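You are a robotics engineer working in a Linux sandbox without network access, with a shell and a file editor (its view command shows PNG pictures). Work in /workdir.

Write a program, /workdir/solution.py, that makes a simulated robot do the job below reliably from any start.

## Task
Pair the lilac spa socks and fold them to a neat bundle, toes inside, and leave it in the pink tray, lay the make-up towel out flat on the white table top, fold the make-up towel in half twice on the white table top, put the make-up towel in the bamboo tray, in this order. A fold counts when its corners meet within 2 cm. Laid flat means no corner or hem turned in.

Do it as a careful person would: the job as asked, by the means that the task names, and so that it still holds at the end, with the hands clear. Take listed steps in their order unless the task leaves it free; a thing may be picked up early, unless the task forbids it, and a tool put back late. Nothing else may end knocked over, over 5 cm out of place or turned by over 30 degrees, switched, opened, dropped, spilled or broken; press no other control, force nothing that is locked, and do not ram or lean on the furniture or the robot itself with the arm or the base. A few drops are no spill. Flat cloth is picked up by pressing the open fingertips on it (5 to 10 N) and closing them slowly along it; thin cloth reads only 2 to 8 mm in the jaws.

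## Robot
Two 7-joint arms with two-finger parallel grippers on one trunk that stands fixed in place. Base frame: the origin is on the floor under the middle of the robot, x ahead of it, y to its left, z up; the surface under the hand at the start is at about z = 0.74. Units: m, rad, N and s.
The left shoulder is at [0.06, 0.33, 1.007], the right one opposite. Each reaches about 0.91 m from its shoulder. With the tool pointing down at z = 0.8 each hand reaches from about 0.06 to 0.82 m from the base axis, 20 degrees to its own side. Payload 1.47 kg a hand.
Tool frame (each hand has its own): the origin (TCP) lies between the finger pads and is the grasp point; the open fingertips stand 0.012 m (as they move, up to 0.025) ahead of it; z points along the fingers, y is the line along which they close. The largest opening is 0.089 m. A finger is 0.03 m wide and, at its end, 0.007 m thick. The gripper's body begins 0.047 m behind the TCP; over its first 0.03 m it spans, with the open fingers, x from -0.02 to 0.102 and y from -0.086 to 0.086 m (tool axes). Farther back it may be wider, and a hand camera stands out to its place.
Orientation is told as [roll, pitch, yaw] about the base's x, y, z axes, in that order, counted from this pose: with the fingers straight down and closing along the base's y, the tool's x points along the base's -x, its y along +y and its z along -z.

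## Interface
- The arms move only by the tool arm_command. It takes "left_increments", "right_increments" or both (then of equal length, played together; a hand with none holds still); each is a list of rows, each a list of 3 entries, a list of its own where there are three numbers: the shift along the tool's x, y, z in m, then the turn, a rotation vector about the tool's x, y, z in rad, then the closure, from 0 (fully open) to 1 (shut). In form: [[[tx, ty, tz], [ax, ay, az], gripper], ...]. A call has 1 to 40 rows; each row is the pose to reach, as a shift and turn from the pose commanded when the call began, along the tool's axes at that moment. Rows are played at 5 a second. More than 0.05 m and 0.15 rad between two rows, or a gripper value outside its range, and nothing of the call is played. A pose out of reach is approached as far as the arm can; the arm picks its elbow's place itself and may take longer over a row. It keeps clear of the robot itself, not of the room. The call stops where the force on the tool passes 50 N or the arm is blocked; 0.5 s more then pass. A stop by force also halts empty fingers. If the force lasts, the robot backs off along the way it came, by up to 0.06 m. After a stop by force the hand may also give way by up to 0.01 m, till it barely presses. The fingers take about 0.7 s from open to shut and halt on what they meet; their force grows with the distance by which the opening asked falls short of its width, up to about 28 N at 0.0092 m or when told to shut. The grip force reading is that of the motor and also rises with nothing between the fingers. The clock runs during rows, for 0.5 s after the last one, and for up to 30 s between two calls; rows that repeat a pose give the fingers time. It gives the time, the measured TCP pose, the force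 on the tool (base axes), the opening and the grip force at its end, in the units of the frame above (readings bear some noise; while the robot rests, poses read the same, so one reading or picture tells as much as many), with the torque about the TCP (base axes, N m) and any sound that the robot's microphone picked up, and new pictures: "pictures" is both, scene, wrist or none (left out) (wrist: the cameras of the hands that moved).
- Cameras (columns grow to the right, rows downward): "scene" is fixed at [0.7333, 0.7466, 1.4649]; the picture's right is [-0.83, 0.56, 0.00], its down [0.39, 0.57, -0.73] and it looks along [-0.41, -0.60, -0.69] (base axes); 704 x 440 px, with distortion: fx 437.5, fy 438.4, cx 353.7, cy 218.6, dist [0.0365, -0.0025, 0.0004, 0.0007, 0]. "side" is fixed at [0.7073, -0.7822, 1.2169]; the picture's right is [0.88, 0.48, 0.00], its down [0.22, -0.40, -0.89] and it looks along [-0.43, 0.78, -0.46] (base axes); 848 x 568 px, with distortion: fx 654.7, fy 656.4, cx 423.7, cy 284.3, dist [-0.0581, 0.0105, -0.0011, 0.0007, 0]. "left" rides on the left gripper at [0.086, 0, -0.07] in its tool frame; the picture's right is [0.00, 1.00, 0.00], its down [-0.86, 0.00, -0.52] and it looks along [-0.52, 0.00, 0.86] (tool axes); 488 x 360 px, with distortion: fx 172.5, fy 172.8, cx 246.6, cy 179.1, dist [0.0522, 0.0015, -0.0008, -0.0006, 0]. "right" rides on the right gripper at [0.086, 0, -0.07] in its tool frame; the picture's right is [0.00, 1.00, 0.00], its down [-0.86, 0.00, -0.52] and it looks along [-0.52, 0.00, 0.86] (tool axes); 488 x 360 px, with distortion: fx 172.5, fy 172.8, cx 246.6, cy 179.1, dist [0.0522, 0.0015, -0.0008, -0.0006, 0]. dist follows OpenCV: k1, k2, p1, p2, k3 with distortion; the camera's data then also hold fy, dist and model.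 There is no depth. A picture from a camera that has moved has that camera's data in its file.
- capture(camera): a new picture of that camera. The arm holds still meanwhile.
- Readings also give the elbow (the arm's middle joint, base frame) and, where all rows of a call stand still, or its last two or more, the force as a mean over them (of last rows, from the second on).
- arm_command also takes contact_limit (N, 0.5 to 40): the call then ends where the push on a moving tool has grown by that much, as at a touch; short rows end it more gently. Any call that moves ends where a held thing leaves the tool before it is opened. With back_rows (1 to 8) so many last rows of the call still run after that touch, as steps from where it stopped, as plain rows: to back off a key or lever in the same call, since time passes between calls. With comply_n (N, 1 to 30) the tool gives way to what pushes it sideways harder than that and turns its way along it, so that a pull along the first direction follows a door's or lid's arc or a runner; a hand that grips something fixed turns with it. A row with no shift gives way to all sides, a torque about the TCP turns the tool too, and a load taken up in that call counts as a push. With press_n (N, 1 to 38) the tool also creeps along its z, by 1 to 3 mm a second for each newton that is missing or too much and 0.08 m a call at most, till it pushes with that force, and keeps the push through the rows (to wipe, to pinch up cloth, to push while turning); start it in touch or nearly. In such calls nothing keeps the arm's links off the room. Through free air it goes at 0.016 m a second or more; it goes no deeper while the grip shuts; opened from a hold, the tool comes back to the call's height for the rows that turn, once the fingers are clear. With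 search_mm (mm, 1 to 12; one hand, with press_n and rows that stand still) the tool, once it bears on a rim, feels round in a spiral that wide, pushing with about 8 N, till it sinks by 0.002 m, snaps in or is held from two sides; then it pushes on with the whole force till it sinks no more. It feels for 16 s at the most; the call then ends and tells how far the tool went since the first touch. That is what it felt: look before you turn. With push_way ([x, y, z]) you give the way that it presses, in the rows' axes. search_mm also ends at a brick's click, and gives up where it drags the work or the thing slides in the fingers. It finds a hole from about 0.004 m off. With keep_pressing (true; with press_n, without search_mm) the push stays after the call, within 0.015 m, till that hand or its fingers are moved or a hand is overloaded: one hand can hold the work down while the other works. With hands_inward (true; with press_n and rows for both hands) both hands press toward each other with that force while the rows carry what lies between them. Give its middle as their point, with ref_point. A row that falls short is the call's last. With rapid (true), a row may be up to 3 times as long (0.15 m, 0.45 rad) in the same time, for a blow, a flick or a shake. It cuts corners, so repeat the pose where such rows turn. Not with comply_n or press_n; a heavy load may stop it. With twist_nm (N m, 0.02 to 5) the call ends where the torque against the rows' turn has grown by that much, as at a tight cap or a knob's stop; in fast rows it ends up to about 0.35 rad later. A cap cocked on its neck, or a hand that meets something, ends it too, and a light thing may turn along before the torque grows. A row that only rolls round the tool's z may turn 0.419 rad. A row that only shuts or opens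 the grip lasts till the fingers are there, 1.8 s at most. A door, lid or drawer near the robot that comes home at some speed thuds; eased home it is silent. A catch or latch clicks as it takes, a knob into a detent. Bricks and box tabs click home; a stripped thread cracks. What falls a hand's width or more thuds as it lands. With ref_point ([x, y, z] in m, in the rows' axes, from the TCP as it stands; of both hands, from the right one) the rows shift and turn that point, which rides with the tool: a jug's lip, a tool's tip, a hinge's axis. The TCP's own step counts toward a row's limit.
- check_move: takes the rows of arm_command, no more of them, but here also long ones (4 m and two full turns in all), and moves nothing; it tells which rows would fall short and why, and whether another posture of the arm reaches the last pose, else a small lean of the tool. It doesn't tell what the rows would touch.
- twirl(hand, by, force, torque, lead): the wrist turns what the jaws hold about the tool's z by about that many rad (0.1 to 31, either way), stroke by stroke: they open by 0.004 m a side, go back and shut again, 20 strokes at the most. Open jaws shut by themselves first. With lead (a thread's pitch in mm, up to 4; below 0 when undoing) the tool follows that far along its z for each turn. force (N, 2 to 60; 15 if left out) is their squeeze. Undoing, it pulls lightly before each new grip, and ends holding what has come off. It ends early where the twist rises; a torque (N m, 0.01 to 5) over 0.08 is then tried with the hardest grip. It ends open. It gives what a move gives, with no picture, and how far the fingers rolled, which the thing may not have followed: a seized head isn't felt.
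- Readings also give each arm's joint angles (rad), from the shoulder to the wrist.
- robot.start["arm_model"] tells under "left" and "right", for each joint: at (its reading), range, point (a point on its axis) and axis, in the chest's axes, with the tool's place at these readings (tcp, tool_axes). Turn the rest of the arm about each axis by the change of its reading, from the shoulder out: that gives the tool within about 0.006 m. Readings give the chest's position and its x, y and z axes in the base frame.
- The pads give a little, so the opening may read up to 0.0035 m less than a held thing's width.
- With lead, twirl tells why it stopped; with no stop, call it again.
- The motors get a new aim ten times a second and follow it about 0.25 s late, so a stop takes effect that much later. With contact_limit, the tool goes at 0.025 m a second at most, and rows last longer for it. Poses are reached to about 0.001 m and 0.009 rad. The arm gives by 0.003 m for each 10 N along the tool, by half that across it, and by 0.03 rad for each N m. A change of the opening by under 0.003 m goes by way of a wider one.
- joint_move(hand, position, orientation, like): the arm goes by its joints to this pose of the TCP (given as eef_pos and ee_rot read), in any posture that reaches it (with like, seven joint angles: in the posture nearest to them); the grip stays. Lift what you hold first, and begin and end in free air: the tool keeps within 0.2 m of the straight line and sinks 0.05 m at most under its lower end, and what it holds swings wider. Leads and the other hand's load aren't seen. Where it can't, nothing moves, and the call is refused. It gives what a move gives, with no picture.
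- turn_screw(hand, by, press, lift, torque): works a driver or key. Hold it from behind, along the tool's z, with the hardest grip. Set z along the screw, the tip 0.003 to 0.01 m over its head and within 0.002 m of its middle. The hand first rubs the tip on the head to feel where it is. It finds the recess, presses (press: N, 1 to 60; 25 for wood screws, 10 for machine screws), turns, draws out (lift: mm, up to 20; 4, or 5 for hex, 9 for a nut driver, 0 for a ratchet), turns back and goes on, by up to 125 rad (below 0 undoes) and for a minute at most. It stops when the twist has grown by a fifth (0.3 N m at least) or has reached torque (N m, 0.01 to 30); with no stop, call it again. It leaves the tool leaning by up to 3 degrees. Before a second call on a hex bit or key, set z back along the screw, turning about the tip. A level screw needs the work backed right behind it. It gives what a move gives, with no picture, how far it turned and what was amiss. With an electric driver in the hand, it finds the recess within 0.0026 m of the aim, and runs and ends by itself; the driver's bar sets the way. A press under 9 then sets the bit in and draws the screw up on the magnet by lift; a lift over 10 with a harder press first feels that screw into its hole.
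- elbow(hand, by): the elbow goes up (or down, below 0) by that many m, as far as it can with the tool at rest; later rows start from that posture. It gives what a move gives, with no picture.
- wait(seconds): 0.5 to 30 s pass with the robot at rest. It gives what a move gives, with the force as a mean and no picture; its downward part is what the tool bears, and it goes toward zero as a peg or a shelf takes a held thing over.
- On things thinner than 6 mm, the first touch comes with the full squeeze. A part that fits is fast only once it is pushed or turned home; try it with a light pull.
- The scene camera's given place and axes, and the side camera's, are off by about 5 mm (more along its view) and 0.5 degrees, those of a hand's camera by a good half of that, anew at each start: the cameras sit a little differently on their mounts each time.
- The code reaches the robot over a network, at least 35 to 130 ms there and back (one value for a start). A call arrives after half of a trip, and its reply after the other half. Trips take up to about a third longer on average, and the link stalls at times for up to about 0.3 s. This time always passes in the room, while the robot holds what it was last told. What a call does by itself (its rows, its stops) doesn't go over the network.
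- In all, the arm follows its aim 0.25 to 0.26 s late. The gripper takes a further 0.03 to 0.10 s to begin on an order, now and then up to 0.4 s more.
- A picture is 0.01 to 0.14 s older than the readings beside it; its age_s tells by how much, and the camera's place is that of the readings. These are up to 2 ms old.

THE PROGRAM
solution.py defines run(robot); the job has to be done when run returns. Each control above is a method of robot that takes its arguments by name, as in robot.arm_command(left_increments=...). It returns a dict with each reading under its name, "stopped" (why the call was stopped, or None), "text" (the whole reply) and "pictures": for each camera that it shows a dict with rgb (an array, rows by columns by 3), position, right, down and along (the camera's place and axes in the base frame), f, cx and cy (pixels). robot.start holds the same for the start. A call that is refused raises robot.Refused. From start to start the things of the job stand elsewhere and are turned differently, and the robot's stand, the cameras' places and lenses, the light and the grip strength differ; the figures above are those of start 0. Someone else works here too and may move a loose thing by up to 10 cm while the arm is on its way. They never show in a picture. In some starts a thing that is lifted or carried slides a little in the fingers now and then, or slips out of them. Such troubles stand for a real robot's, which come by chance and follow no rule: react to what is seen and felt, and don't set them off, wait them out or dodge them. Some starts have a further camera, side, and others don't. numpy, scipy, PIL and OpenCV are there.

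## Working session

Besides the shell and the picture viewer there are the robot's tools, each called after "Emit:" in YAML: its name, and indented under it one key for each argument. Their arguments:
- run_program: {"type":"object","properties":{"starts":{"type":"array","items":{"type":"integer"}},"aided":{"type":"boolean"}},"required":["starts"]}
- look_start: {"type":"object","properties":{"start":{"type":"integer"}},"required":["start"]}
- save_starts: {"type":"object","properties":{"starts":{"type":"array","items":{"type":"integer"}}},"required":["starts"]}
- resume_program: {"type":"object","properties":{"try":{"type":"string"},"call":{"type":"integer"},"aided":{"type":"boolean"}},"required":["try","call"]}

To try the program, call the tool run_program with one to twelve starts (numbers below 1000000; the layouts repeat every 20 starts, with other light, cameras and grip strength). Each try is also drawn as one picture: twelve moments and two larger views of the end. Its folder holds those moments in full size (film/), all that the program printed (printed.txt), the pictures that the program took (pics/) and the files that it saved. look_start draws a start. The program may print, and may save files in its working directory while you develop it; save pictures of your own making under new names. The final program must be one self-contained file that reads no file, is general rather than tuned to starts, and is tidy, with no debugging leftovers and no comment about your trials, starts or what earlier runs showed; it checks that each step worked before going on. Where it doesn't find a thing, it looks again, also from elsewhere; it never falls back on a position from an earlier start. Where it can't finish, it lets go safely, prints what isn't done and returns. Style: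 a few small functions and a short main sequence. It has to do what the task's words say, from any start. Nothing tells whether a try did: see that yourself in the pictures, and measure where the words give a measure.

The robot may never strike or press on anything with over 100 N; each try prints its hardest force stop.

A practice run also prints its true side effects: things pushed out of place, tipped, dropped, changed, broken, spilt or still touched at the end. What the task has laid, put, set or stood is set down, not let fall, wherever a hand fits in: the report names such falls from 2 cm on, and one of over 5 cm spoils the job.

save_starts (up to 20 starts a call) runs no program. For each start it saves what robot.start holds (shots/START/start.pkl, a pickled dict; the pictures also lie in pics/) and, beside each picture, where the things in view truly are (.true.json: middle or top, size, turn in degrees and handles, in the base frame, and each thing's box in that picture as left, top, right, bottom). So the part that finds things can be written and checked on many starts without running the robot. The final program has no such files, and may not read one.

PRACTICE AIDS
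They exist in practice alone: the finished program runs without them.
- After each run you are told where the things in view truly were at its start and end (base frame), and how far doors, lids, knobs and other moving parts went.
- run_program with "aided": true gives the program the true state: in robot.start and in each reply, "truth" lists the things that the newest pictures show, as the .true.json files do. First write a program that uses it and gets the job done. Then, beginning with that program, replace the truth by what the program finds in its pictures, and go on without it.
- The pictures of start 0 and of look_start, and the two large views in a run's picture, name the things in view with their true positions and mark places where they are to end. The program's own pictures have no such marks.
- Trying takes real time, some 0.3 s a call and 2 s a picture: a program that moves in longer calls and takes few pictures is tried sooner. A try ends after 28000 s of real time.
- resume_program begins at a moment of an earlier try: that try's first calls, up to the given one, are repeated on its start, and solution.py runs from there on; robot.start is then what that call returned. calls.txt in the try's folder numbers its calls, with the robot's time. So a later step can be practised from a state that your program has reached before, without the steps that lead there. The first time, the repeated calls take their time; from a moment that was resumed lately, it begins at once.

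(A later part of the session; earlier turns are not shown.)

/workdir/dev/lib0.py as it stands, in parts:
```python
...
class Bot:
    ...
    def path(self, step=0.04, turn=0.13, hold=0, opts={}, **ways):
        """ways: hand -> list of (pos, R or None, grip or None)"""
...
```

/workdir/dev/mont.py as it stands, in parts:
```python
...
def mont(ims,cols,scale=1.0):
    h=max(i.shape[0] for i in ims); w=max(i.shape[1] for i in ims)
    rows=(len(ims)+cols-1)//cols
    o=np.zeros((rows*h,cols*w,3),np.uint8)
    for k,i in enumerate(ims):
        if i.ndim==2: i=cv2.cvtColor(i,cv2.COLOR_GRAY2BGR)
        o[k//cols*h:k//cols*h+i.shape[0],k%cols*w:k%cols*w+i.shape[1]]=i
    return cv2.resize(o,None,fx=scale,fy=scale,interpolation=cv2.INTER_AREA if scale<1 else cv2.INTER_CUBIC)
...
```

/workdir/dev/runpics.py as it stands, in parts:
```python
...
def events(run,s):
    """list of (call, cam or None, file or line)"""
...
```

```bash
cd /workdir; cat src/h_towel.py src/i_main.py
```

```text
# ---------------------------------------------------------------- the towel

def flat_corners(mask):
    """The towel's four corners in turn if it lies flat with nothing turned in, else None."""
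    found = corners(mask)
    if len(found) != 4 or area(mask) < 0.955 * TOWEL.prod():
        return None
    sides = np.sort([gap(a.point, b.point) for a, b in zip(found, found[1:] + found[:1])])
    dbg("FLAT?", sides.round(3))
    whole = np.all(sides > TOWEL[[1, 1, 0, 0]] - 0.025)
    return found if whole and all(abs(c.angle - 90) < 14 and c.missing < 0.008 for c in found) else None


def upper_hem(table, mask):
    """The two ends of the long hem that lies uppermost on a towel folded along its diagonal, and the way into it."""
    rim, inside, hems = outline(mask)[::2], clearance(~mask), []
    ends = rim[list(np.unravel_index(spatial.distance.cdist(rim, rim).argmax(), (len(rim),) * 2))]
    for corner in corners(mask):
        near, far = sorted(ends, key=lambda end: gap(end, corner.point))
        if gap(near, corner.point) > 0.17 and gap(far, corner.point) > 0.33:
            line, inward = np.linspace(corner.point, far, 200), across(unit(far - corner.point))
            hidden = line[sample(inside, line) > 0.015]
            contrast = table.line_contrast(hidden, inward) if len(hidden) > 30 else 0.03
            hems.append((contrast, corner.point, far, inward * np.sign(inward @ corner.inward)))
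    dbg("HEMS", [(round(float(h[0]), 3), h[1].round(2).tolist(), round(gap(h[1], h[2]), 3)) for h in hems])
    if not hems:
        raise Mishap("no long hem of the towel shows")
    return max(hems, key=lambda hem: hem[0])[1:]


def spread_by(arms, mask, room, one, two, inward):
    """Lifts the towel by the two ends of a long hem, draws it taut and lays it down trailing behind."""
    kind = arms.variant[0]
    left, right = sorted((one, two), key=lambda end: -end[1])
    along, turn = unit(left - right), wrap(math.pi / 2 - heading(left - right))
    nips = [Nip(hand, end + 0.005 * inward, -SIGN[hand] * along, 0.03, 0.003, turn) if kind == "A" else
            Nip(hand, end - 0.014 * SIGN[hand] * along, inward, 0.03, 0.003, turn) if kind == "B" else
            Nip(hand, end, unit(inward - SIGN[hand] * along), 0.032, 0.003, turn)
            for hand, end in zip(HANDS, (left, right))]
    take(arms, nips, "towel", mask)
    half, trailing = gap(left, right) / 2 - 0.05, X * np.sign(turned(inward, turn)[0]) * (-1 if kind in "BC" else 1)
    yaws = {nip.hand: nip.yaw + turn for nip in nips}
    splay = {hand: -SIGN[hand] * trailing[0] * 0.35 * (kind == "A") for hand in HANDS}
    arms.move({nip.hand: [Pose(at(nip.point - 0.008 * SIGN[nip.hand] * along + 0.03 * inward, 0.12), nip.yaw + splay[nip.hand]),
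                          Pose(at((0.5, room[1] + SIGN[nip.hand] * half), 0.38), yaws[nip.hand] + splay[nip.hand], (0, 0))]
               for nip in nips}, 0.18)
    offsets, hang = stretch(arms, room[1], 2 * half + 0.12), TOWEL[1] - {"A": 0.008, "B": 0.022}.get(kind, 0.018)
    drape(arms, {hand: room + offset - (hang - TOWEL[1] / 2) * trailing for hand, offset in offsets.items()},
          trailing, hang, 0.0, 0.14, {"A": -0.4, "B": 0.55, "C": 0.45, "D": 0.0}[kind], yaws)
    let_go(arms, {hand: 0.035 * {"A": SIGN[hand] * Y, "B": -trailing}.get(kind, unit(SIGN[hand] * Y - trailing)) for hand in HANDS})


def open_out(arms, mask, taken, room, in_middle):
    """Finds a diagonal of the crumpled towel in the air, lays it down and spreads it by the hem that then shows."""
    offsets = hold_by_ends(arms, pick_up_heap(arms, mask, taken, in_middle), "towel", math.hypot(*TOWEL), room[1])
    drape(arms, {hand: room + offset - 0.1 * X for hand, offset in offsets.items()}, X, 0.25)
    let_go(arms, {hand: 0.025 * SIGN[hand] * Y for hand in HANDS})
    table, mask = find_cloth(arms, "towel")
    dbg("LOOK M")
    spread_by(arms, mask, room, *upper_hem(table, mask))


def flatten(arms, table, mask, tries):
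    """One step towards a towel that lies flat."""
    taken = table.taken(but=mask)
    room = free_spot(taken, box(0.33, 0.58), (0.5, -0.05))[1]
    dbg("ROOM", room)
    pairs = [(a.flaw + b.flaw + abs(gap(a.point, b.point) - TOWEL[0] + 0.006) / 0.01, a, b)
             for a, b in itertools.combinations(corners(mask), 2) if abs(unit(a.point - b.point)[1]) > 0.3]
    flaw, a, b = min(pairs, key=lambda entry: entry[0], default=(99, None, None))
    dbg("PAIR", flaw)
    if flaw < 7 and area(mask) > 0.65 * TOWEL.prod():
        inward = across(unit(a.point - b.point))
        spread_by(arms, mask, room, a.point, b.point, inward * np.sign(inward @ (a.inward + b.inward)))
    else:
        open_out(arms, mask, taken, room, in_middle=tries % 3 == 2)


def middles(patch, axis):
    """The middles of the two edges of a rectangle of cloth that run along an axis."""
    return np.array([(patch.farthest(side + axis) + patch.farthest(side - axis)) / 2
                     for side in (across(axis), -across(axis))])


def sight_middles(arms, centre, axis):
    """The same for the towel, seen from two opposite sides so that the camera's errors cancel."""
    sights = []
    for yaw in heading(across(axis)) % math.pi + np.array([0, math.pi]) - math.pi * (heading(across(axis)) % math.pi > 2.5):
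        arms.move({"left": [Pose(at(centre, 0.31), yaw, (0, 0), OPEN)], "right": [parked("right")]})
        mask = Table([arms.picture("left")]).cloth("towel")
        if not mask.any():
            raise Mishap("the towel isn't where it was expected")
        sights.append(middles(Patch(mask), axis))
    dbg("SIGHTS", np.round(sights, 4).tolist())
    return np.mean(sights, 0)


def fold_hanging(arms, mask, patch, onward, opening):
    """Lifts the towel by the middles of its long edges, so that its halves hang together, and lays it down with
    the crease pointing onward."""
    ends = sorted(sight_middles(arms, patch.centre, onward), key=lambda end: -end[0] - end[1])
    dbg("MIDDLES", middles(patch, onward).round(4).tolist())
    ways = dict(zip(HANDS, (unit(ends[0] - ends[1]), unit(ends[1] - ends[0]))))
    points = {hand: edge_of(mask, end - 0.04 * ways[hand], ways[hand]) - 0.013 * ways[hand] - 0.06 * opening * onward
              for hand, end in zip(HANDS, ends)}
    take(arms, [Pleat(hand, point, onward, opening) for hand, point in points.items()], "towel", mask)
    hang = patch.length / 2 - 0.015
    points = {hand: point - 0.002 * ways[hand] for hand, point in points.items()}
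    arms.move({hand: [Pose(at(point, hang + 0.06), None, (0, 0))] for hand, point in points.items()}, 0.13)
    drape(arms, {hand: point + 0.45 * hang * onward for hand, point in points.items()}, -onward, hang, 0.0, 0.1, 0.5)
    let_go(arms, {hand: 0.03 * onward for hand in HANDS})


def inspect(arms, patch):
    for spot, yaw in ((patch.centre + [0.05, -0.09], -math.pi), (patch.centre + [0.02, -0.09], -1.5 * math.pi)):
        arms.move({"right": [Pose(at(spot, 0.1), yaw, (0, 0), OPEN)]})
        arms.picture("right")
    arms.move({"right": [Pose(at(spot, 0.3))]})


def towel_job(arms):
    """Spreads, folds and stows the towel; each round does the step that its present shape calls for."""
    folds = 0
    for tries in range(ROUNDS):
        try:
            table, mask = find_cloth(arms, "towel")
            patch, found = Patch(mask), flat_corners(mask)
            dbg("LOOK", arms.robot.n, folds, round(area(mask), 4), round(patch.length, 3), round(patch.width, 3), round(patch.filled, 2), [(round(c.angle), round(1000 * c.missing)) for c in corners(mask)])
            if found and tries >= 3 or (tries >= 5 and area(mask) > 0.11 and patch.filled > 0.88):
                folds = 1
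                fold_hanging(arms, mask, patch, patch.axis, 0.036)
            elif folds >= 1 and patch.measures(TOWEL[1], TOWEL[0] / 2, 0.04, 0.035):
                folds = 2
                fold_hanging(arms, mask, patch, -Patch(mask, X).axis, 0.048)
            elif folds == 2 and patch.length < 0.27 and patch.width < 0.19:
                inspect(arms, patch)
                stow(arms, "towel", "wood", mask, -across(patch.axis), 0.008, {"s": 0.035, "d": 0.055}[arms.variant[1]])
                return True
            else:
                folds = 0
                flatten(arms, table, mask, tries)
        except Mishap as mishap:
            dbg("MISHAP", mishap)
            put_down(arms)
    return False


# ---------------------------------------------------------------- the job

def run(robot):
    arms = Arms(robot)
    if not sock_job(arms):
        print("Not done: the socks aren't folded in the pink tray, and the towel wasn't begun.")
    elif not towel_job(arms):
        print("Not done: the socks are in the pink tray, but the towel isn't folded in the bamboo tray.")
    else:
        print("Done: the socks are in the pink tray and the towel is in the bamboo tray.")
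```

```bash
cd /workdir; cat src/d_sock_see.py src/g_socks.py
```

```text
# A sock lying flat: the origin is at the ankle, the leg runs along x and the foot bends towards +y.
SOCK = np.array([(202, -38), (150, -41), (75, -43), (10, -40), (-10, -35), (-24, -28), (-42, -11), (-62, 14),
                 (-132, 123), (-124, 172), (-107, 183), (-61, 169), (4, 72), (18, 59), (52, 45), (140, 43),
                 (203, 38)]) / 1000
LEG, FOOT, KNEE = 0.203, 0.212, math.radians(123.6)


class Sock:
    """A flat sock: its ankle, the headings of its leg and foot, and the side to which the foot bends."""

    def __init__(self, pose, side):
        self.pose, self.side = np.array(pose, float), side
        self.ankle, self.leg, self.foot = self.pose[:2], way(pose[2]), way(pose[3])
        self.cuff, self.toe = self.ankle + LEG * self.leg, self.ankle + FOOT * self.foot
        shape = SOCK * [1, side]
        in_foot = np.clip(0.5 + SOCK @ unit(way(KNEE) - way(0)) / 0.08, 0, 1)[:, None]
        self.shape = (self.ankle + (1 - in_foot) * turned(shape, pose[2])
                      + in_foot * turned(shape, pose[3] - side * KNEE))
        self.chord = unit(self.cuff - self.toe)
        self.hollow = side * across(self.chord)
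        self.centre = self.ankle + 0.045 * self.hollow

    def flatness(self, mask):
        """The share of its shape that the cloth covers."""
        return mask[paint(self.shape)].mean()

    def end_for_end(self):
        """The sock in the same place with its cuff and toe exchanged."""
        return Sock(self.pose[[0, 1, 3, 2]], -self.side)

    def end(self, name):
        """The tip of the "cuff" or the "toe" and the way in which it points."""
        return (self.cuff, self.leg) if name == "cuff" else (self.toe, self.foot)

    def hollow_edge(self, name, inset):
        """The point of the hollow side that lies so far from an end."""
        tip, outward = self.end(name)
        sideways = across(outward) * np.sign(across(outward) @ self.hollow)
        return tip - (inset + 0.02 * (name == "toe")) * outward + 0.04 * sideways


def sock_at(centre, chord, side):
    """The sock with that middle and that way from its toe to its cuff."""
    leg = heading(chord) + side * 0.504
    return Sock([*centre - 0.045 * side * across(chord), leg, leg + side * KNEE], side)


def sock_guesses(mask):
    """Poses in which most of a sock's shape lies within the mask."""
    low = np.array([rows.min(), columns.min()])
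    coarse = cv2.resize(mask[low[0]:rows.max() + 3, low[1]:columns.max() + 3].astype("f4"), None, fx=1 / 3, fy=1 / 3,
                        interpolation=cv2.INTER_AREA)
    coarse = np.pad(coarse, 4)
    guesses = []
    for side, angle in itertools.product((1, -1), np.radians(np.arange(0, 360, 4))):
        stamp = np.zeros((81, 81), "f4")
        corners = turned(SOCK * [1, side], angle)[:, ::-1] / (3 * CELL) + 40
        cv2.fillPoly(stamp, [np.round(corners * 16).astype(np.int32)], 1, shift=4)
        score = cv2.filter2D(coarse, -1, stamp / stamp.sum(), borderType=cv2.BORDER_CONSTANT)
        for peak in np.argwhere((score == ndimage.maximum_filter(score, 7)) & (score > 0.4)):
            ankle = ORIGIN + CELL * (low + 3 * (peak - 4) + 1)
            guesses.append((score[tuple(peak)], Sock([*ankle, angle, angle + side * KNEE], side)))
    return [sock for _, sock in sorted(guesses, key=lambda guess: -guess[0])[:200]]


def refined(socks, edge):
    """The socks shifted and bent to follow the points of an outline, and what is left of the misfit."""
    first, scale = np.concatenate([sock.pose for sock in socks]), np.tile([0.01, 0.01, 0.07, 0.07], len(socks))

    def socks_at(step):
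        return [Sock(pose, sock.side) for pose, sock in zip((first + scale * (step - 10)).reshape(-1, 4), socks)]

    def misfit(step):
        rims = np.vstack([rim_points(sock.shape, 0.001) for sock in socks_at(step)])
        return spatial.cKDTree(rims).query(edge)[0]

    fit = optimize.least_squares(misfit, np.full(len(first), 10.0), bounds=(4, 16), loss="cauchy", f_scale=0.003,
                                 diff_step=0.01, max_nfev=25)
    return fit.cost, socks_at(fit.x)


def fit_socks(mask, seen, count, like=None):
    """The one or two socks that best explain the mask, and how well they do (0 to 1). If a sock is given, they are
    known to point its way."""
    guesses = sock_guesses(mask)
    if len(guesses) < count:
        return [], 0.0
    thin = np.s_[::3, ::3]
    shapes = [np.packbits((paint(sock.shape) & seen)[thin]) for sock in guesses]
    target = np.packbits(mask[thin])
    best = min(itertools.combinations(range(len(guesses)), count),
               key=lambda pick: np.bitwise_count((shapes[pick[0]] | shapes[pick[-1]]) ^ target).sum())
    edge = GRID[mask & ~ndimage.binary_erosion(mask | ~seen)]
    readings = itertools.product(*[(guesses[i], guesses[i].end_for_end()) for i in best])
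    fits = [refined(socks, edge) for socks in readings]
    dbg("COSTS", [round(1000 * float(fit[0]), 2) for fit in fits])
    socks = min(fits, key=lambda fit: fit[0] + sum(sock.chord @ like.chord < 0 for sock in fit[1] if like))[1]
    union = paint(*(sock.shape for sock in socks)) & seen
    return socks, (union & mask).sum() / (union | mask).sum()


def upper_sock(table, socks):
    """Of two socks that overlap, the one whose edge shows on the other."""
    def edge_contrast(sock, other):
        rim = rim_points(sock.shape)
        normals = np.array([across(unit(step)) for step in np.roll(rim, -2, 0) - np.roll(rim, 2, 0)])
        on_other = sample(clearance(~paint(other.shape)), rim) > 0.008
        shades = [np.log(sample(view.light, (rim + offset * normals)[on_other]) + 1).reshape(-1)
                  for view in table.views for offset in np.arange(-0.008, 0.009, 0.002)]
        return np.ptp(np.mean(np.reshape(shades, (len(table.views), 9, -1)), 2), axis=1).sum() if on_other.any() else 0

    return max((socks, socks[::-1]), key=lambda order: edge_contrast(*order))[0]


# ---------------------------------------------------------------- the socks

SOCK_AREA = 0.034
SOCK_PLACE = np.array([0.5, 0.0])
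SOCK_DROP = 0.127
FLAP = 0.135


def ends_for_hands(sock, target):
    """Which hand takes which end of a sock to bring it to the target."""
    return zip(HANDS, ("cuff", "toe") if (sock.chord + target.chord)[1] > 0 else ("toe", "cuff"))


def draw_out(arms, hand, taken, onward):
    """Lays a sock that hangs by one end along the table in a roomy place, with that end pointing onward."""
    room = free_spot(taken, box(0.2, 0.47), SOCK_PLACE)[1]
    yaw = math.pi * round((arms.state(hand)[3] + middle_yaw(hand, room)) / math.tau)
    arms.move({hand: [Pose(at(arms.place(hand), 0.41), None, (0, 0)), Pose(at(room, 0.42), yaw)]})
    drape(arms, {hand: room + 0.155 * onward}, -onward, 0.32)
    let_go(arms, {hand: 0.025 * onward})


def pull_out(arms, mask, taken, tip, outward, onward):
    """Peels a sock up by one end and lays it out elsewhere."""
    hand = "left" if tip[1] + 0.1 * onward[1] > 0 else "right"
    nip = Nip(hand, tip, -outward, 0.034, 0.005)
    take(arms, [nip], "sock", mask)
    arms.move({hand: [Pose(at(tip - 0.1 * outward, 0.14)), Pose(at(tip - 0.17 * outward, 0.3))]})
    draw_out(arms, hand, taken, onward)


def side_of(sock, name):
    """The way along the table in which that end of the sock points."""
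    return Y * np.sign(sock.end(name)[1][1])


def grip_place(mask, clear, sock, name):
    """How far from one end the hollow side can be pinched, and its edge there."""
    def worth(inset):
        edge = sock.hollow_edge(name, inset)
        cloth = sample(mask, edge - np.outer(np.arange(0.006, 0.06, 0.004), sock.hollow)).mean()
        return min(sample(clear, edge + 0.015 * sock.hollow)[0], 0.025) + 0.05 * min(cloth, 0.6)

    inset = max((0.015, 0.03, 0.045, 0.06), key=worth)
    own = mask & (clearance(paint(sock.shape)) < 0.008)
    return inset, edge_of(own, sock.hollow_edge(name, inset), sock.hollow, 0.006)


def carry_sock(arms, mask, taken, sock, target, other):
    """Lifts a sock by both ends of its hollow side and lays it, turned over if need be, in the target's place. If
    one end slips, the other hand lays the sock out."""
    taken, turn = taken | paint(other.shape), wrap(heading(target.chord) - heading(sock.chord))
    names, nips, ends = dict(ends_for_hands(sock, target)), [], {}
    for hand, name in names.items():
        inset, edge = grip_place(mask, clearance(taken), sock, name)
        ends[hand] = target.hollow_edge(name, inset) - 0.027 * target.hollow
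        nips.append(Nip(hand, edge, -sock.hollow, 0.03, 0.004, turn, ends[hand]))
    take(arms, nips, "sock", mask)
    try:
        arms.move({nip.hand: [Pose(at(nip.point + 0.005 * nip.inward, 0.035)),
                              Pose(at(nip.point + 0.06 * nip.inward, 0.185)),
                              Pose(at(ends[nip.hand] - 0.1 * target.hollow, 0.19), nip.yaw + turn, (0, 0))]
                   for nip in nips}, 0.15)
        drape(arms, ends, -target.hollow, SOCK_DROP, 0.003 * (target is other))
    except Mishap:
        empty, hand = sorted(HANDS, key=arms.holds)
        if arms.holds(empty) or not arms.holds(hand) or arms.place(hand)[2] < TABLE + 0.04:
            raise
        arms.move({empty: [Pose(arms.place(empty) + [0, 0, 0.1], opening=OPEN), parked(empty)]})
        return draw_out(arms, hand, taken, side_of(other, names[hand]))
    return let_go(arms, {hand: 0.025 * target.hollow for hand in HANDS})


def same_way(sock, other):
    """Whether the hands can take one sock onto the other without crossing."""
    side = np.sign((sock.chord + other.chord)[1])
    return min(side * sock.chord[1], side * other.chord[1]) > -0.25


def set_out(arms, mask, taken, socks):
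    """Lays one of the socks in a roomy place; one that points the wrong way is turned halfway round."""
    options = []
    for sock, other in (socks, socks[::-1]):
        chords = [Y * np.sign((sock.chord + other.chord)[1])] if same_way(sock, other) else [X, -X]
        for chord, side in itertools.product(chords, (1, -1)):
            shape = sock_at(np.zeros(2), chord, side).shape
            cost, spot = free_spot(taken | paint(other.shape), shape + 0.12 * np.outer(shape @ chord, chord), SOCK_PLACE)
            target = sock_at(spot, chord, side)
            cost += sum(overreach(hand, target.hollow_edge(name, 0.015)) for hand, name in ends_for_hands(target, other))
            options.append((cost + max(0.88 - sock.flatness(mask), 0), sock, target, other))
    cost, sock, target, other = min(options, key=lambda option: option[0])
    dbg("SETOUT", round(float(cost), 3), sock.centre.round(3), target.centre.round(3), target.chord.round(1), target.side)
    carry_sock(arms, mask, taken, sock, target, other)


def part_socks(arms, table, mask, socks):
    """Takes the upper of two socks off the lower by its freer end and lays it out the same way; gives the lower."""
    upper = upper_sock(table, socks)
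    lower = socks[socks[0] is upper]
    off_lower = clearance(paint(lower.shape))
    name = max(("cuff", "toe"), key=lambda name: min(sample(off_lower, upper.end(name)[0])[0], 0.05))
    pull_out(arms, mask, table.taken(but=mask) | paint(lower.shape), *upper.end(name), side_of(lower, name))
    return lower


def bring_together(arms, table, mask, socks, fussy):
    """One step towards socks that lie on each other in a place with room to fold them. Gives a sock whose way
    both now share, if they do."""
    taken = table.taken(but=mask)

    def cramp(sock):
        room = sample(clearance(taken), [sock.cuff, sock.toe]).min()
        dbg("BASE?", sock.centre.round(3), round(float(room), 3), round(sock.flatness(mask), 2))
        return (max(0.06 - room, 0) / 0.03 + (abs(sock.centre[0] - SOCK_PLACE[0]) / 0.19) ** 3 + abs(sock.chord[0]) ** 4
                + max(0.88 - sock.flatness(mask), 0) / 0.05)

    base, sock = sorted(socks, key=cramp)
    if area(paint(base.shape) & paint(sock.shape)) > 0.004:
        return part_socks(arms, table, mask, socks)
    if same_way(sock, base) and (cramp(base) < 1 or not fussy):
        carry_sock(arms, mask, taken, sock, base, base)
        return base
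    set_out(arms, mask, taken, socks)
    return base if sock.chord @ base.chord > 0.3 else None


def untangle(arms, table, mask, onward):
    """Draws the more crumpled sock out by one tip. What trails is a true end, to be taken the next time."""
    part = min(blobs(mask, 0.002), key=lambda part: fit_socks(part, table.seen, 1)[1])
    heap = Patch(part, onward)
    tip = heap.farthest(heap.axis)
    outward = unit(tip - GRID[part & (np.linalg.norm(GRID - tip, axis=2) < 0.06)].mean(0))
    pull_out(arms, mask, table.taken(but=part), tip, outward, onward)


def fold_end(arms, mask, outward, turn, under):
    """Folds the end of the paired socks that points that way onto their middle."""
    edge, outward = limb_end(mask, outward)
    crease = edge - FLAP * outward
    goal = crease + (FLAP - 0.008) * turned(-outward, turn)
    hand = "left" if 2 * edge[1] + goal[1] > 0 else "right"
    fold(arms, [Nip(hand, edge, -outward, 0.034, 0.009, turn, goal)], [crease], [goal], "sock", mask, under)


def sock_job(arms):
    """Pairs, folds and stows the socks; each round does the step that their present shape calls for."""
    pair, folds = None, 0
    for tries in range(ROUNDS):
        try:
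            table, mask = find_cloth(arms, "sock")
            patch, (one, one_fit) = Patch(mask), fit_socks(mask, table.seen, 1, pair)
            dbg("LOOK", arms.robot.n, folds, round(area(mask), 4), round(patch.length, 3), round(patch.width, 3), round(one_fit, 3), [(s.ankle.round(3).tolist(), s.side, round(math.degrees(heading(s.chord)))) for s in one])
            if one_fit > 0.8:
                pair, folds = one[0], 1
                fold_end(arms, mask, pair.foot, 0.44 * pair.side, under=0.01)
            elif folds >= 1 and area(mask) < 0.95 * SOCK_AREA and 0.2 < patch.length < 0.33:
                folds = 2
                fold_end(arms, mask, pair.leg, -0.54 * pair.side, under=0.02)
            elif folds == 2 and area(mask) < 0.7 * SOCK_AREA and patch.length <= 0.2:
                inward = across(patch.axis) * -np.sign(across(patch.axis) @ pair.hollow)
                if stow(arms, "sock", "pink", mask, inward, 0.022):
                    return True
            else:
                folds = 0
                two, two_fit = fit_socks(mask, table.seen, 2, pair)
                dbg("TWO", round(two_fit, 3), [(s.ankle.round(3).tolist(), s.side, round(math.degrees(heading(s.chord))), round(s.flatness(mask), 2)) for s in two])
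                if two_fit > 0.7 and min(sock.flatness(mask) for sock in two) > 0.65:
                    pair = bring_together(arms, table, mask, two, fussy=tries < 4)
                else:
                    pair = untangle(arms, table, mask, Y * (-1) ** tries)
        except Mishap as mishap:
            dbg("MISHAP", mishap)
            put_down(arms)
    return False
```

```bash
cd /workdir; cat dev/dbg.py dev/tow.py dev/full.py dev/ed.py dev/sum.sh dev/fin.py dev/cp.py; ls runs
```

```text
import os, traceback
START = int(os.getcwd().split("start")[-1]) if "_start" in os.getcwd() else 0
_log = open("log.txt", "w")
def dbg(*a, **k):
    print(*a, file=_log, flush=True)

def shots(arms, hands):
    for cam in [*hands, "side" if "side" in arms.robot.start["pictures"] else "scene"]:
        arms.robot.capture(camera=cam)

CAP = 4000
class SystemExit_(BaseException): pass
class Spy:
    def __init__(self, robot):
        self._r = robot; self.start = robot.start; self.Refused = robot.Refused; self.n = 0; self.p = 0; import time; self.t0 = time.time()
    def __getattr__(self, name):
        f = getattr(self._r, name)
        def call(**kw):
            import time as _t
            t0=_t.time()
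            if t0 - self.t0 > CAP: raise SystemExit_()
            r = f(**kw); self.n += 1
            if name == "capture":
                self.p += 1
                dbg(f"  #{self.n} capture {kw['camera']} pic {self.p}", *([(t['name'][:4], t.get('centre'), t.get('corners'), t.get('top_z'), t.get('yaw')) for t in r.get('truth', []) if 'centre' in t and ('sock' in t['name'] or 'towel' in t['name'] or 'tray' in t['name'])]))
            elif name == "check_move":
                dbg(f"  #{self.n} check_move", r["text"][:300].replace("\n"," | "))
            else:
                hs = [h for h in HANDS if h + "_increments" in kw] or HANDS
                o = {k: v for k, v in kw.items() if not k.endswith("_increments")}
                n = len(kw.get(hs[0] + "_increments", []))
                extra=[l for l in r["text"].split("\n") if not l.startswith(("stops so far","left_","right_","time:","chest","left joints","right joints"))]
                dbg(f"  #{self.n} [{r['time']:.1f}|{_t.time()-t0:.0f}] {name[:3]} {n} {o or ''}", *[f"{h[0].upper()} p={r[h+'_eef_pos']} r={r[h+'_ee_rot']} q={np.round(r[h+'_joint angles'],1).tolist()} F={r[h+'_force']} w={r[h+'_width']} g={r[h+'_gripper_force']}" for h in hs], *extra, flush=True)
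            return r
        return call

def dump_socks(arms):
    for _ in range(3):
        table = survey(arms); mask = table.cloth("sock") & (GRID[..., 1] < 0.3) & (GRID[..., 1] > -0.33)
        if area(mask) < 0.02: return
        socks, _ = fit_socks(mask, table.seen, 2 if area(mask) > 0.045 else 1)
        socks = sorted(socks, key=lambda s: s.ankle[0])
        spots = {h: max((s.ankle + 0.13 * s.leg, s.ankle + 0.12 * s.foot), key=lambda p: SIGN[h] * p[1]) for h, s in zip(HANDS, socks)}
        arms.move({h: [Pose(at(p, 0.12), None, (0, 0), 0.05), Pose(at(p, 0.01))] for h, p in spots.items()})
        press(arms, list(spots))
        arms.move({h: [Pose(opening=o) for o in (0.035, 0.02, 0.008, 0)] for h in spots}, press_n=6)
        goal = {"left": (0.33, 0.47), "right": (0.42, -0.6)}
        try:
            arms.move({h: [Pose(at(p, 0.36)), Pose(at(goal[h], 0.36)), Pose(at(goal[h], 0.1)), Pose(opening=OPEN), Pose(at(goal[h], 0.3))] for h, p in spots.items()}, 0.24)
        except Mishap:
            put_down(arms)

def run(robot):
    try:
        arms = Arms(Spy(robot))
        dump_socks(arms)
        arms.variant = VARIANTS[START]
        dbg("VARIANT", arms.variant)
        print(arms.variant, towel_job(arms))
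    except SystemExit_:
        print("capped")
    except Exception:
        dbg(traceback.format_exc()); raise

VARIANTS = dict(zip([120, 122, 123, 124, 125, 126, 127, 128, 129, 132, 137, 139], ["As", "Bd", "Cs", "Dd", "Ad", "Bs", "Cd", "Ds", "As", "Bd", "Cs", "Bs"]))

_run = run
def run(robot):
    try:
        _run(Spy(robot))
    except SystemExit_:
        print("capped")
    except Exception:
        dbg(traceback.format_exc()); raise
def sub(f,a,b):
    f='/workdir/src/'+f if '/' not in f else f
    s=open(f).read(); assert s.count(a)==1,(f,a,s.count(a)); open(f,'w').write(s.replace(a,b))
def cut(f,a,b,new):
    f='/workdir/src/'+f if '/' not in f else f
    s=open(f).read(); i=s.index(a); j=s.index(b,i+1) if b else len(s); open(f,'w').write(s[:i]+new+s[j:])
r=$1; shift
for s in "$@"; do echo -n "== $s "; grep -v '^  #' runs/${r}_start$s/log.txt | awk '/VARIANT/{f=1} f' | grep -v 'THICK\|UNMOVED\|ROOM\|TIP\|PAIR\|SPAN\|HEMS\|FLAT\|SIGHTS\|MIDDLES' | sed 's/np.float64//g; s/ \[(.*//; s/; the commanded.*//' | cut -c1-100 | tr '\n' '|' | sed 's/LOOK //g'; echo; done
# fin.py run colour cols starts... : last left picture, top view round the tray
import sys; sys.path.insert(0,'/workdir/dev')
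from vis import *; from mont import mont; from runpics import *
run=sys.argv[1]; ims=[]
for s in sys.argv[4:]:
    f=None
    for n,c,l in events(run,s):
        if c=='left': last=l
        elif not c and l.startswith('TRAY '+sys.argv[2]): f=last; x,y=map(float,l.split('[')[1].split(']')[0].split())
    if f is None: continue
    r=0.15 if sys.argv[2]=='pink' else 0.2
    i=top(load(f),0.765,(x-r,x+r),(y-r,y+r),r/150); i=(255*(i/255.)**0.7).astype('u1'); cv2.putText(i,f'{s}',(5,15),0,0.5,(255,0,0),1); ims.append(i)
cv2.imwrite('/workdir/dev/a.png',mont(ims,int(sys.argv[3])))
# cp.py run cols width crop(x0,x1,y0,y1 | -) start:cam:from:to ...  (negative from = last k pictures)
import sys,cv2; sys.path.insert(0,'/workdir/dev')
import numpy as np
from mont import mont; from runpics import *
run=sys.argv[1]; cols=int(sys.argv[2]); w=int(sys.argv[3]); crop=sys.argv[4]; ims=[]
for a in sys.argv[5:]:
    s,cam,lo,hi=(a.split(':')+[''])[:4]; lo=int(lo); ev=[e for e in events(run,s) if e[1] and (cam=='' or e[1] in cam.split(','))]
    ev=ev[lo:(int(hi) if hi else None)] if lo<0 else [e for e in ev if lo<=e[0]<=int(hi or lo)]
    for n,c,f in ev:
        i=cv2.imread(f)
        if crop!='-':
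            x0,x1,y0,y1=map(int,crop.split(',')); i=i[y0:y1,x0:x1]
        i=(255*(i/255.)**0.75).astype('u1')
        k=w/i.shape[1]; i=cv2.resize(i,None,fx=k,fy=k,interpolation=cv2.INTER_AREA if k<1 else cv2.INTER_CUBIC)
        cv2.putText(i,f'{s} #{n}',(5,15),0,0.5,(0,0,255),1); ims.append(i)
cv2.imwrite('/workdir/dev/a.png',mont(ims,cols))
002_start0
003_start0
003_start3
004_start0
004_start5
005_start0
005_start10
005_start14
005_start3
005_start7
005_start8
006_start0
006_start10
006_start12
006_start16
006_start23
006_start28
006_start34
006_start37
006_start39
006_start7
007_start0
007_start10
007_start25
007_start28
007_start3
007_start32
007_start34
007_start7
008_start0
008_start28
008_start3
008_start32
008_start34
008_start7
009_start0
009_start12
009_start17
009_start2
009_start23
009_start28
009_start32
009_start34
009_start39
009_start7
010_start40
010_start41
010_start42
010_start43
010_start44
010_start45
010_start48
010_start50
010_start51
010_start55
010_start57
010_start59
011_start60
011_start62
011_start70
011_start75
011_start77
011_start79
011_start81
011_start83
011_start84
011_start86
011_start91
011_start94
012_start101
012_start102
012_start104
012_start107
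012_start108
012_start109
012_start110
012_start111
012_start113
012_start115
012_start118
012_start119
013_start120
013_start122
013_start123
013_start124
013_start125
013_start126
013_start127
013_start128
013_start129
013_start132
013_start137
013_start139
```

```bash
cd /workdir; python dev/fin.py 013 wood 4 122 126 132 123; ls runs/013* | head -30
```

```text
runs/013_start120:
calls.txt
film
film.png
log.txt
pics
printed.txt
solution.py

runs/013_start122:
calls.txt
film
film.png
log.txt
pics
printed.txt
solution.py

runs/013_start123:
calls.txt
film
film.png
log.txt
pics
printed.txt
solution.py

runs/013_start124:
calls.txt
film
```

View /workdir/dev/a.png

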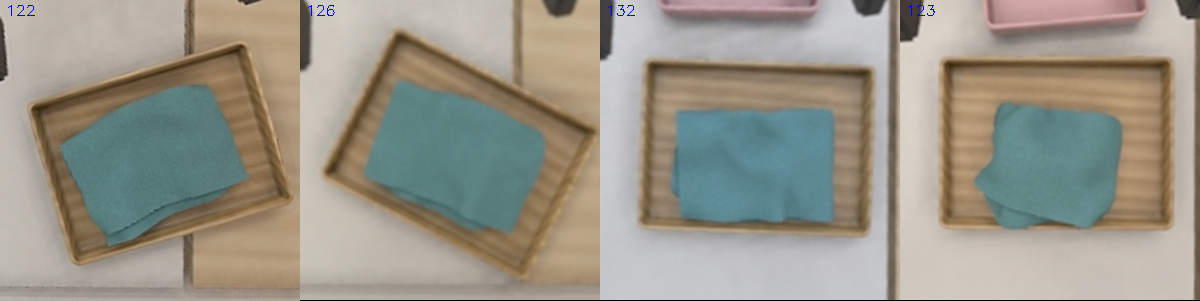

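```bash
cd /workdir; sh dev/sum.sh 013 120 122 123 124 125 126 127 128 129 132 137 139; cat runs/013_start126/printed.txt; cat dev/lk2.py dev/runpics.py dev/vis.py
```

```text
== 120 VARIANT As|18 0 0.0338 0.229 0.203 0.73|M|76 0 0.1256 0.447 0.297 0.95|97 0 0.1252 0.444 0.302 0.93|119 0 0.1266 0.442 0.301 0.95|145 1 0.0654 0.293 0.23 0.97|MISHAP stopped in row 6 (right hand): the force on the tool passed its limit at 50 N (the readings a|174 2 0.026 0.208 0.161 0.78|TRAY wood 1.25 [0.572 0.376] 90|BARE 0.0|TRAY wood end [0.572 0.376] 0.0125 [0.304, 0.182, (0.597), 0.208, 0.161, (0.777)]|
== 122 VARIANT Bd|19 0 0.0335 0.213 0.208 0.75|M|79 0 0.0901 0.443 0.296 0.69|M|139 0 0.1288 0.453 0.301 0.95|160 0 0.1296 0.455 0.298 0.95|186 1 0.0664 0.297 0.23 0.97|MISHAP the fingers caught no cloth|207 2 0.0632 0.294 0.233 0.92|233 2 0.0362 0.235 0.163 0.95|TRAY wood 0.69 [0.836 0.576] 110|BARE 0.0|TRAY wood end [0.836 0.576] 0.0 [0.222, 0.158, (0.788), 0.235, 0.163, (0.946)]|
== 123 VARIANT Cs|18 0 0.0336 0.212 0.207 0.76|M|MISHAP no long hem of the towel shows|64 0 0.0624 0.459 0.199 0.68|M|124 0 0.1207 0.461 0.281 0.93|145 0 0.1302 0.455 0.302 0.95|171 1 0.0679 0.3 0.234 0.97|MISHAP stopped in row 9 (right hand): the force on the tool passed its limit at 50 N (the readings a|201 2 0.0375 0.232 0.168 0.96|TRAY wood 1.29 [0.624 0.372] 90|BARE 0.0|TRAY wood end [0.624 0.372] 0.0 [0.187, 0.169, (0.836), 0.232, 0.168, (0.964)]|
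== 124 VARIANT Dd|18 0 0.0332 0.211 0.208 0.75|M|MISHAP the cloth slipped from the fingers|79 0 0.0395 0.25 0.217 0.73|M|149 0 0.1059 0.439 0.3 0.8|170 0 0.0793 0.457 0.295 0.59|M|MISHAP no long hem of the towel shows|241 0 0.0489 0.524 0.165 0.56|M|
== 125 VARIANT Ad|18 0 0.0332 0.217 0.2 0.77|M|MISHAP no long hem of the towel shows|88 0 0.0581 0.479 0.171 0.71|M|MISHAP the fingers caught no cloth|142 0 0.0818 0.531 0.242 0.64|M|201 0 0.1234 0.446 0.304 0.91|222 0 0.1274 0.45 0.3 0.95|244 0 0.129 0.452 0.296 0.96|MISHAP the fingers caught no cloth|265 1 0.1239 0.434 0.297 0.96|291 1 0.0672 0.304 0.226 0.98|MISHAP stopped in row 8 (left hand): the arm was blocked (hand on the other arm)|319 2 0.0203 0.196 0.137 0.76|TRAY wood 1.19 [0.576 0.328] 90|MISHAP the towel has been moved|337 2 0.0204 0.194 0.139 0.76|TRAY wood 1.21 [0.576 0.328] 90|
== 126 VARIANT Bs|18 0 0.0315 0.214 0.199 0.74|M|90 0 0.127 0.45 0.3 0.94|111 0 0.1264 0.455 0.295 0.94|133 0 0.1252 0.45 0.297 0.94|155 0 0.1287 0.45 0.297 0.96|181 1 0.0667 0.294 0.232 0.98|MISHAP stopped in row 7 (right hand): the force on the tool passed its limit at 56 N (the readings a|212 2 0.0363 0.232 0.16 0.98|TRAY wood 0.88 [0.796 0.484] 66|BARE 0.0|TRAY wood end [0.796 0.484] 0.0 [0.223, 0.161, (0.918), 0.232, 0.16, (0.977)]|
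== 127 VARIANT Cd|18 0 0.0347 0.223 0.212 0.73|M|89 0 0.0578 0.514 0.223 0.5|M|MISHAP the fingers caught no cloth|144 0 0.0713 0.526 0.233 0.58|M|214 0 0.1287 0.454 0.299 0.95|MISHAP the fingers caught no cloth|235 1 0.1234 0.427 0.3 0.97|256 0 0.1282 0.452 0.297 0.96|MISHAP the fingers caught no cloth|278 1 0.1246 0.433 0.3 0.96|304 1 0.0669 0.294 0.235 0.97|MISHAP stopped in row 9 (right hand): the force on the tool passed its limit at 51 N (the readings a|335 2 0.0361 0.233 0.159 0.97|TRAY wood 1.16 [0.772 0.416] 123|
== 128 VARIANT Ds|18 0 0.0325 0.208 0.204 0.76|M|78 0 0.1268 0.449 0.296 0.95|99 0 0.1259 0.45 0.295 0.95|120 0 0.1277 0.452 0.293 0.96|146 1 0.0654 0.294 0.226 0.98|MISHAP stopped in row 8 (left hand): the arm was blocked (hand on the other arm)|175 2 0.0277 0.256 0.145 0.74|TRAY wood 1.01 [0.752 0.488] 90|BARE 0.0002|TRAY wood end [0.752 0.488] 0.0 [0.202, 0.159, (0.835), 0.256, 0.145, (0.744)]|
== 129 VARIANT As|18 0 0.0318 0.211 0.197 0.76|M|77 0 0.1232 0.446 0.3 0.92|98 0 0.1264 0.451 0.3 0.94|120 0 0.1273 0.45 0.298 0.95|146 1 0.0658 0.298 0.227 0.97|MISHAP the fingers caught no cloth|167 2 0.0609 0.297 0.229 0.9|MISHAP stopped in row 5 (right hand): the force on the tool passed its limit at 50 N (the readings a|196 2 0.0347 0.237 0.171 0.86|TRAY wood 1.31 [0.572 0.424] 90|BARE 0.0|TRAY wood end [0.572 0.424] 0.0 [0.234, 0.165, (0.783), 0.237, 0.171, (0.859)]|
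== 132 VARIANT Bd|19 0 0.0325 0.207 0.2 0.79|M|78 0 0.1196 0.451 0.304 0.87|99 0 0.1296 0.452 0.3 0.96|120 0 0.1275 0.448 0.302 0.94|146 1 0.0677 0.312 0.228 0.95|MISHAP stopped in row 5 (right hand): the force on the tool passed its limit at 63 N (the readings a|179 2 0.0361 0.23 0.168 0.93|TRAY wood 1.23 [0.632 0.428] 88|BARE 0.0|TRAY wood end [0.632 0.428] 0.0 [0.219, 0.151, (0.963), 0.23, 0.168, (0.935)]|
== 137 VARIANT Cs|18 0 0.0333 0.217 0.206 0.75|M|101 0 0.1277 0.454 0.298 0.94|122 0 0.1265 0.455 0.298 0.93|143 0 0.1274 0.456 0.295 0.95|169 1 0.0676 0.296 0.232 0.98|MISHAP the fingers caught no cloth|190 2 0.0625 0.293 0.236 0.9|MISHAP stopped in row 12 (right hand): the arm was blocked (hand on the other arm)|218 2 0.0484 0.27 0.248 0.72|M|299 0 0.0563 0.43 0.248 0.53|
== 139 VARIANT Bs|18 0 0.0315 0.209 0.198 0.76|M|88 0 0.1246 0.447 0.296 0.94|110 0 0.1267 0.45 0.294 0.96|131 0 0.1275 0.453 0.298 0.94|157 1 0.0662 0.297 0.23 0.97|MISHAP stopped in row 6 (left hand): the force on the tool passed its limit at 54 N (the readings ar|189 2 0.0418 0.25 0.217 0.77|M|248 0 0.1255 0.448 0.294 0.95|274 1 0.0627 0.293 0.223 0.96|MISHAP stopped in row 6 (right hand): the force on the tool passed its limit at 52 N (the readings a|304 2 0.0223 0.222 0.137 0.73|TRAY wood 0.66 [0.812 0.492] 33|MISHAP the towel has been moved|322 2 0.0222 0.222 0.136 0.73|TRAY wood 0.65 [0.812 0.492] 33|
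Bs True
# lk2.py run cols x0,x1,y0,y1,res cam starts[:skip]... : survey picture before each towel LOOK
import sys; sys.path.insert(0,'/workdir/dev')
from vis import *; from mont import mont; from runpics import *
run=sys.argv[1]; cols=int(sys.argv[2]); x0,x1,y0,y1,res=map(float,sys.argv[3].split(',')); cam=sys.argv[4]; ims=[]
for s in sys.argv[5:]:
    skip=0; num=cols
    if ':' in s:
        p=s.split(':'); s=p[0]; skip=int(p[1]); num=int(p[2]) if len(p)>2 else cols
    last={}; row=[]; on=False
    for n,c,l in events(run,s):
        if c: last[c]=l
        elif l.startswith('VARIANT'): on=True
        elif on and l.startswith('LOOK'):
            i=top(load(last[cam]),0.747,(x0,x1),(y0,y1),res); i=(255*(i/255.)**0.6).astype('u1'); cv2.putText(i,f'{s} #{n}'+' M'*('M' in l),(5,15),0,0.5,(255,0,0),1); row.append(i)
    blank=(row or ims)[-1]*0; row=row[skip:skip+num]
    ims+=row+[blank]*(-len(row)%cols)
cv2.imwrite('/workdir/dev/a.png',mont(ims,cols))
import glob,re,os
def events(run,s):
    """list of (call, cam or None, file or line)"""
    d=f'/workdir/runs/{run}_start{s}/'; fs=[f for f in sorted(glob.glob(d+'pics/*.png')) if not os.path.basename(f).startswith('000')]; out=[]; n=0
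    for l in open(d+'log.txt'):
        m=re.match(r'  #(\d+) (\w+)? ?(\w+)?',l)
        if m:
            n=int(m.group(1))
            if m.group(2)=='capture' and fs: out.append((n,m.group(3),fs.pop(0)))
        else: out.append((n,None,l))
    return out
import numpy as np, cv2, json, pickle, os
def project(p, P):
    v = P - np.asarray(p["position"])
    d = v @ np.asarray(p["along"])
    dd = np.maximum(d, 1e-3)
    x, y = v @ np.asarray(p["right"]) / dd, v @ np.asarray(p["down"]) / dd
    k1, k2, p1, p2, k3 = p["dist"]
    r2 = x * x + y * y
    g = 1 + r2 * (k1 + r2 * (k2 + r2 * k3))
    u = p["f"] * (x * g + 2 * p1 * x * y + p2 * (r2 + 2 * x * x)) + p["cx"]
    w = p["fy"] * (y * g + p1 * (r2 + 2 * y * y) + 2 * p2 * x * y) + p["cy"]
    bad = (d < 0.01) | (r2 > 3.5)
    return np.where(bad, -9, u), np.where(bad, -9, w)
def top(p, z=0.745, x=(0.15, 0.95), y=(-0.6, 0.6), res=0.002):
    # rows: +x down, cols: +y right
    X, Y = np.meshgrid(np.arange(x[0], x[1], res), np.arange(y[0], y[1], res), indexing="ij")
    u, v = project(p, np.dstack([X, Y, np.full_like(X, z)]))
    return cv2.remap(p["rgb"][..., ::-1], u.astype("f4"), v.astype("f4"), cv2.INTER_CUBIC)
def load(f):
    p = json.load(open(f[:-4] + ".json")); p = {k: (np.array(v) if isinstance(v, list) else v) for k, v in p.items()}
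    p["rgb"] = cv2.imread(f)[..., ::-1].copy(); return p
def grid(i, x, y, res, step=0.1):
    for a in np.arange(np.ceil(x[0]/step)*step, x[1], step):
        r=int(round((a-x[0])/res)); cv2.line(i,(0,r),(6,r),(0,0,255)); cv2.putText(i,f"{a:.2f}",(7,r+4),0,0.35,(0,0,255))
        for b in np.arange(np.ceil(y[0]/step)*step, y[1], step):
            c=int(round((b-y[0])/res)); cv2.circle(i,(c,r),1,(0,0,255),-1)
    for b in np.arange(np.ceil(y[0]/step)*step, y[1], step):
        c=int(round((b-y[0])/res)); cv2.putText(i,f"{b:.1f}",(c-10,i.shape[0]-4),0,0.35,(0,0,255))
    return i
```

```bash
cd /workdir; cat > dev/insp.py <<'E'
# insp.py run starts... : the two close-ups before the first wood TRAY line
import sys; sys.path.insert(0,'/workdir/dev')
from vis import *; from mont import mont; from runpics import *
run=sys.argv[1]; ims=[]
for s in sys.argv[2:]:
    rights=[]
    for n,c,l in events(run,s):
        if c=='right': rights.append(l)
        elif not c and l.startswith('TRAY wood'): break
    for f in rights[-2:]:
        i=cv2.imread(f)[:300]; i=(255*(i/255.)**0.7).astype('u1'); cv2.putText(i,f'{s}',(5,15),0,0.5,(255,0,0),1); ims.append(i)
cv2.imwrite('/workdir/dev/a.png',mont(ims,4))
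E
python dev/insp.py 013 122 123 126 127 132 129
```

```text
(no output)
```

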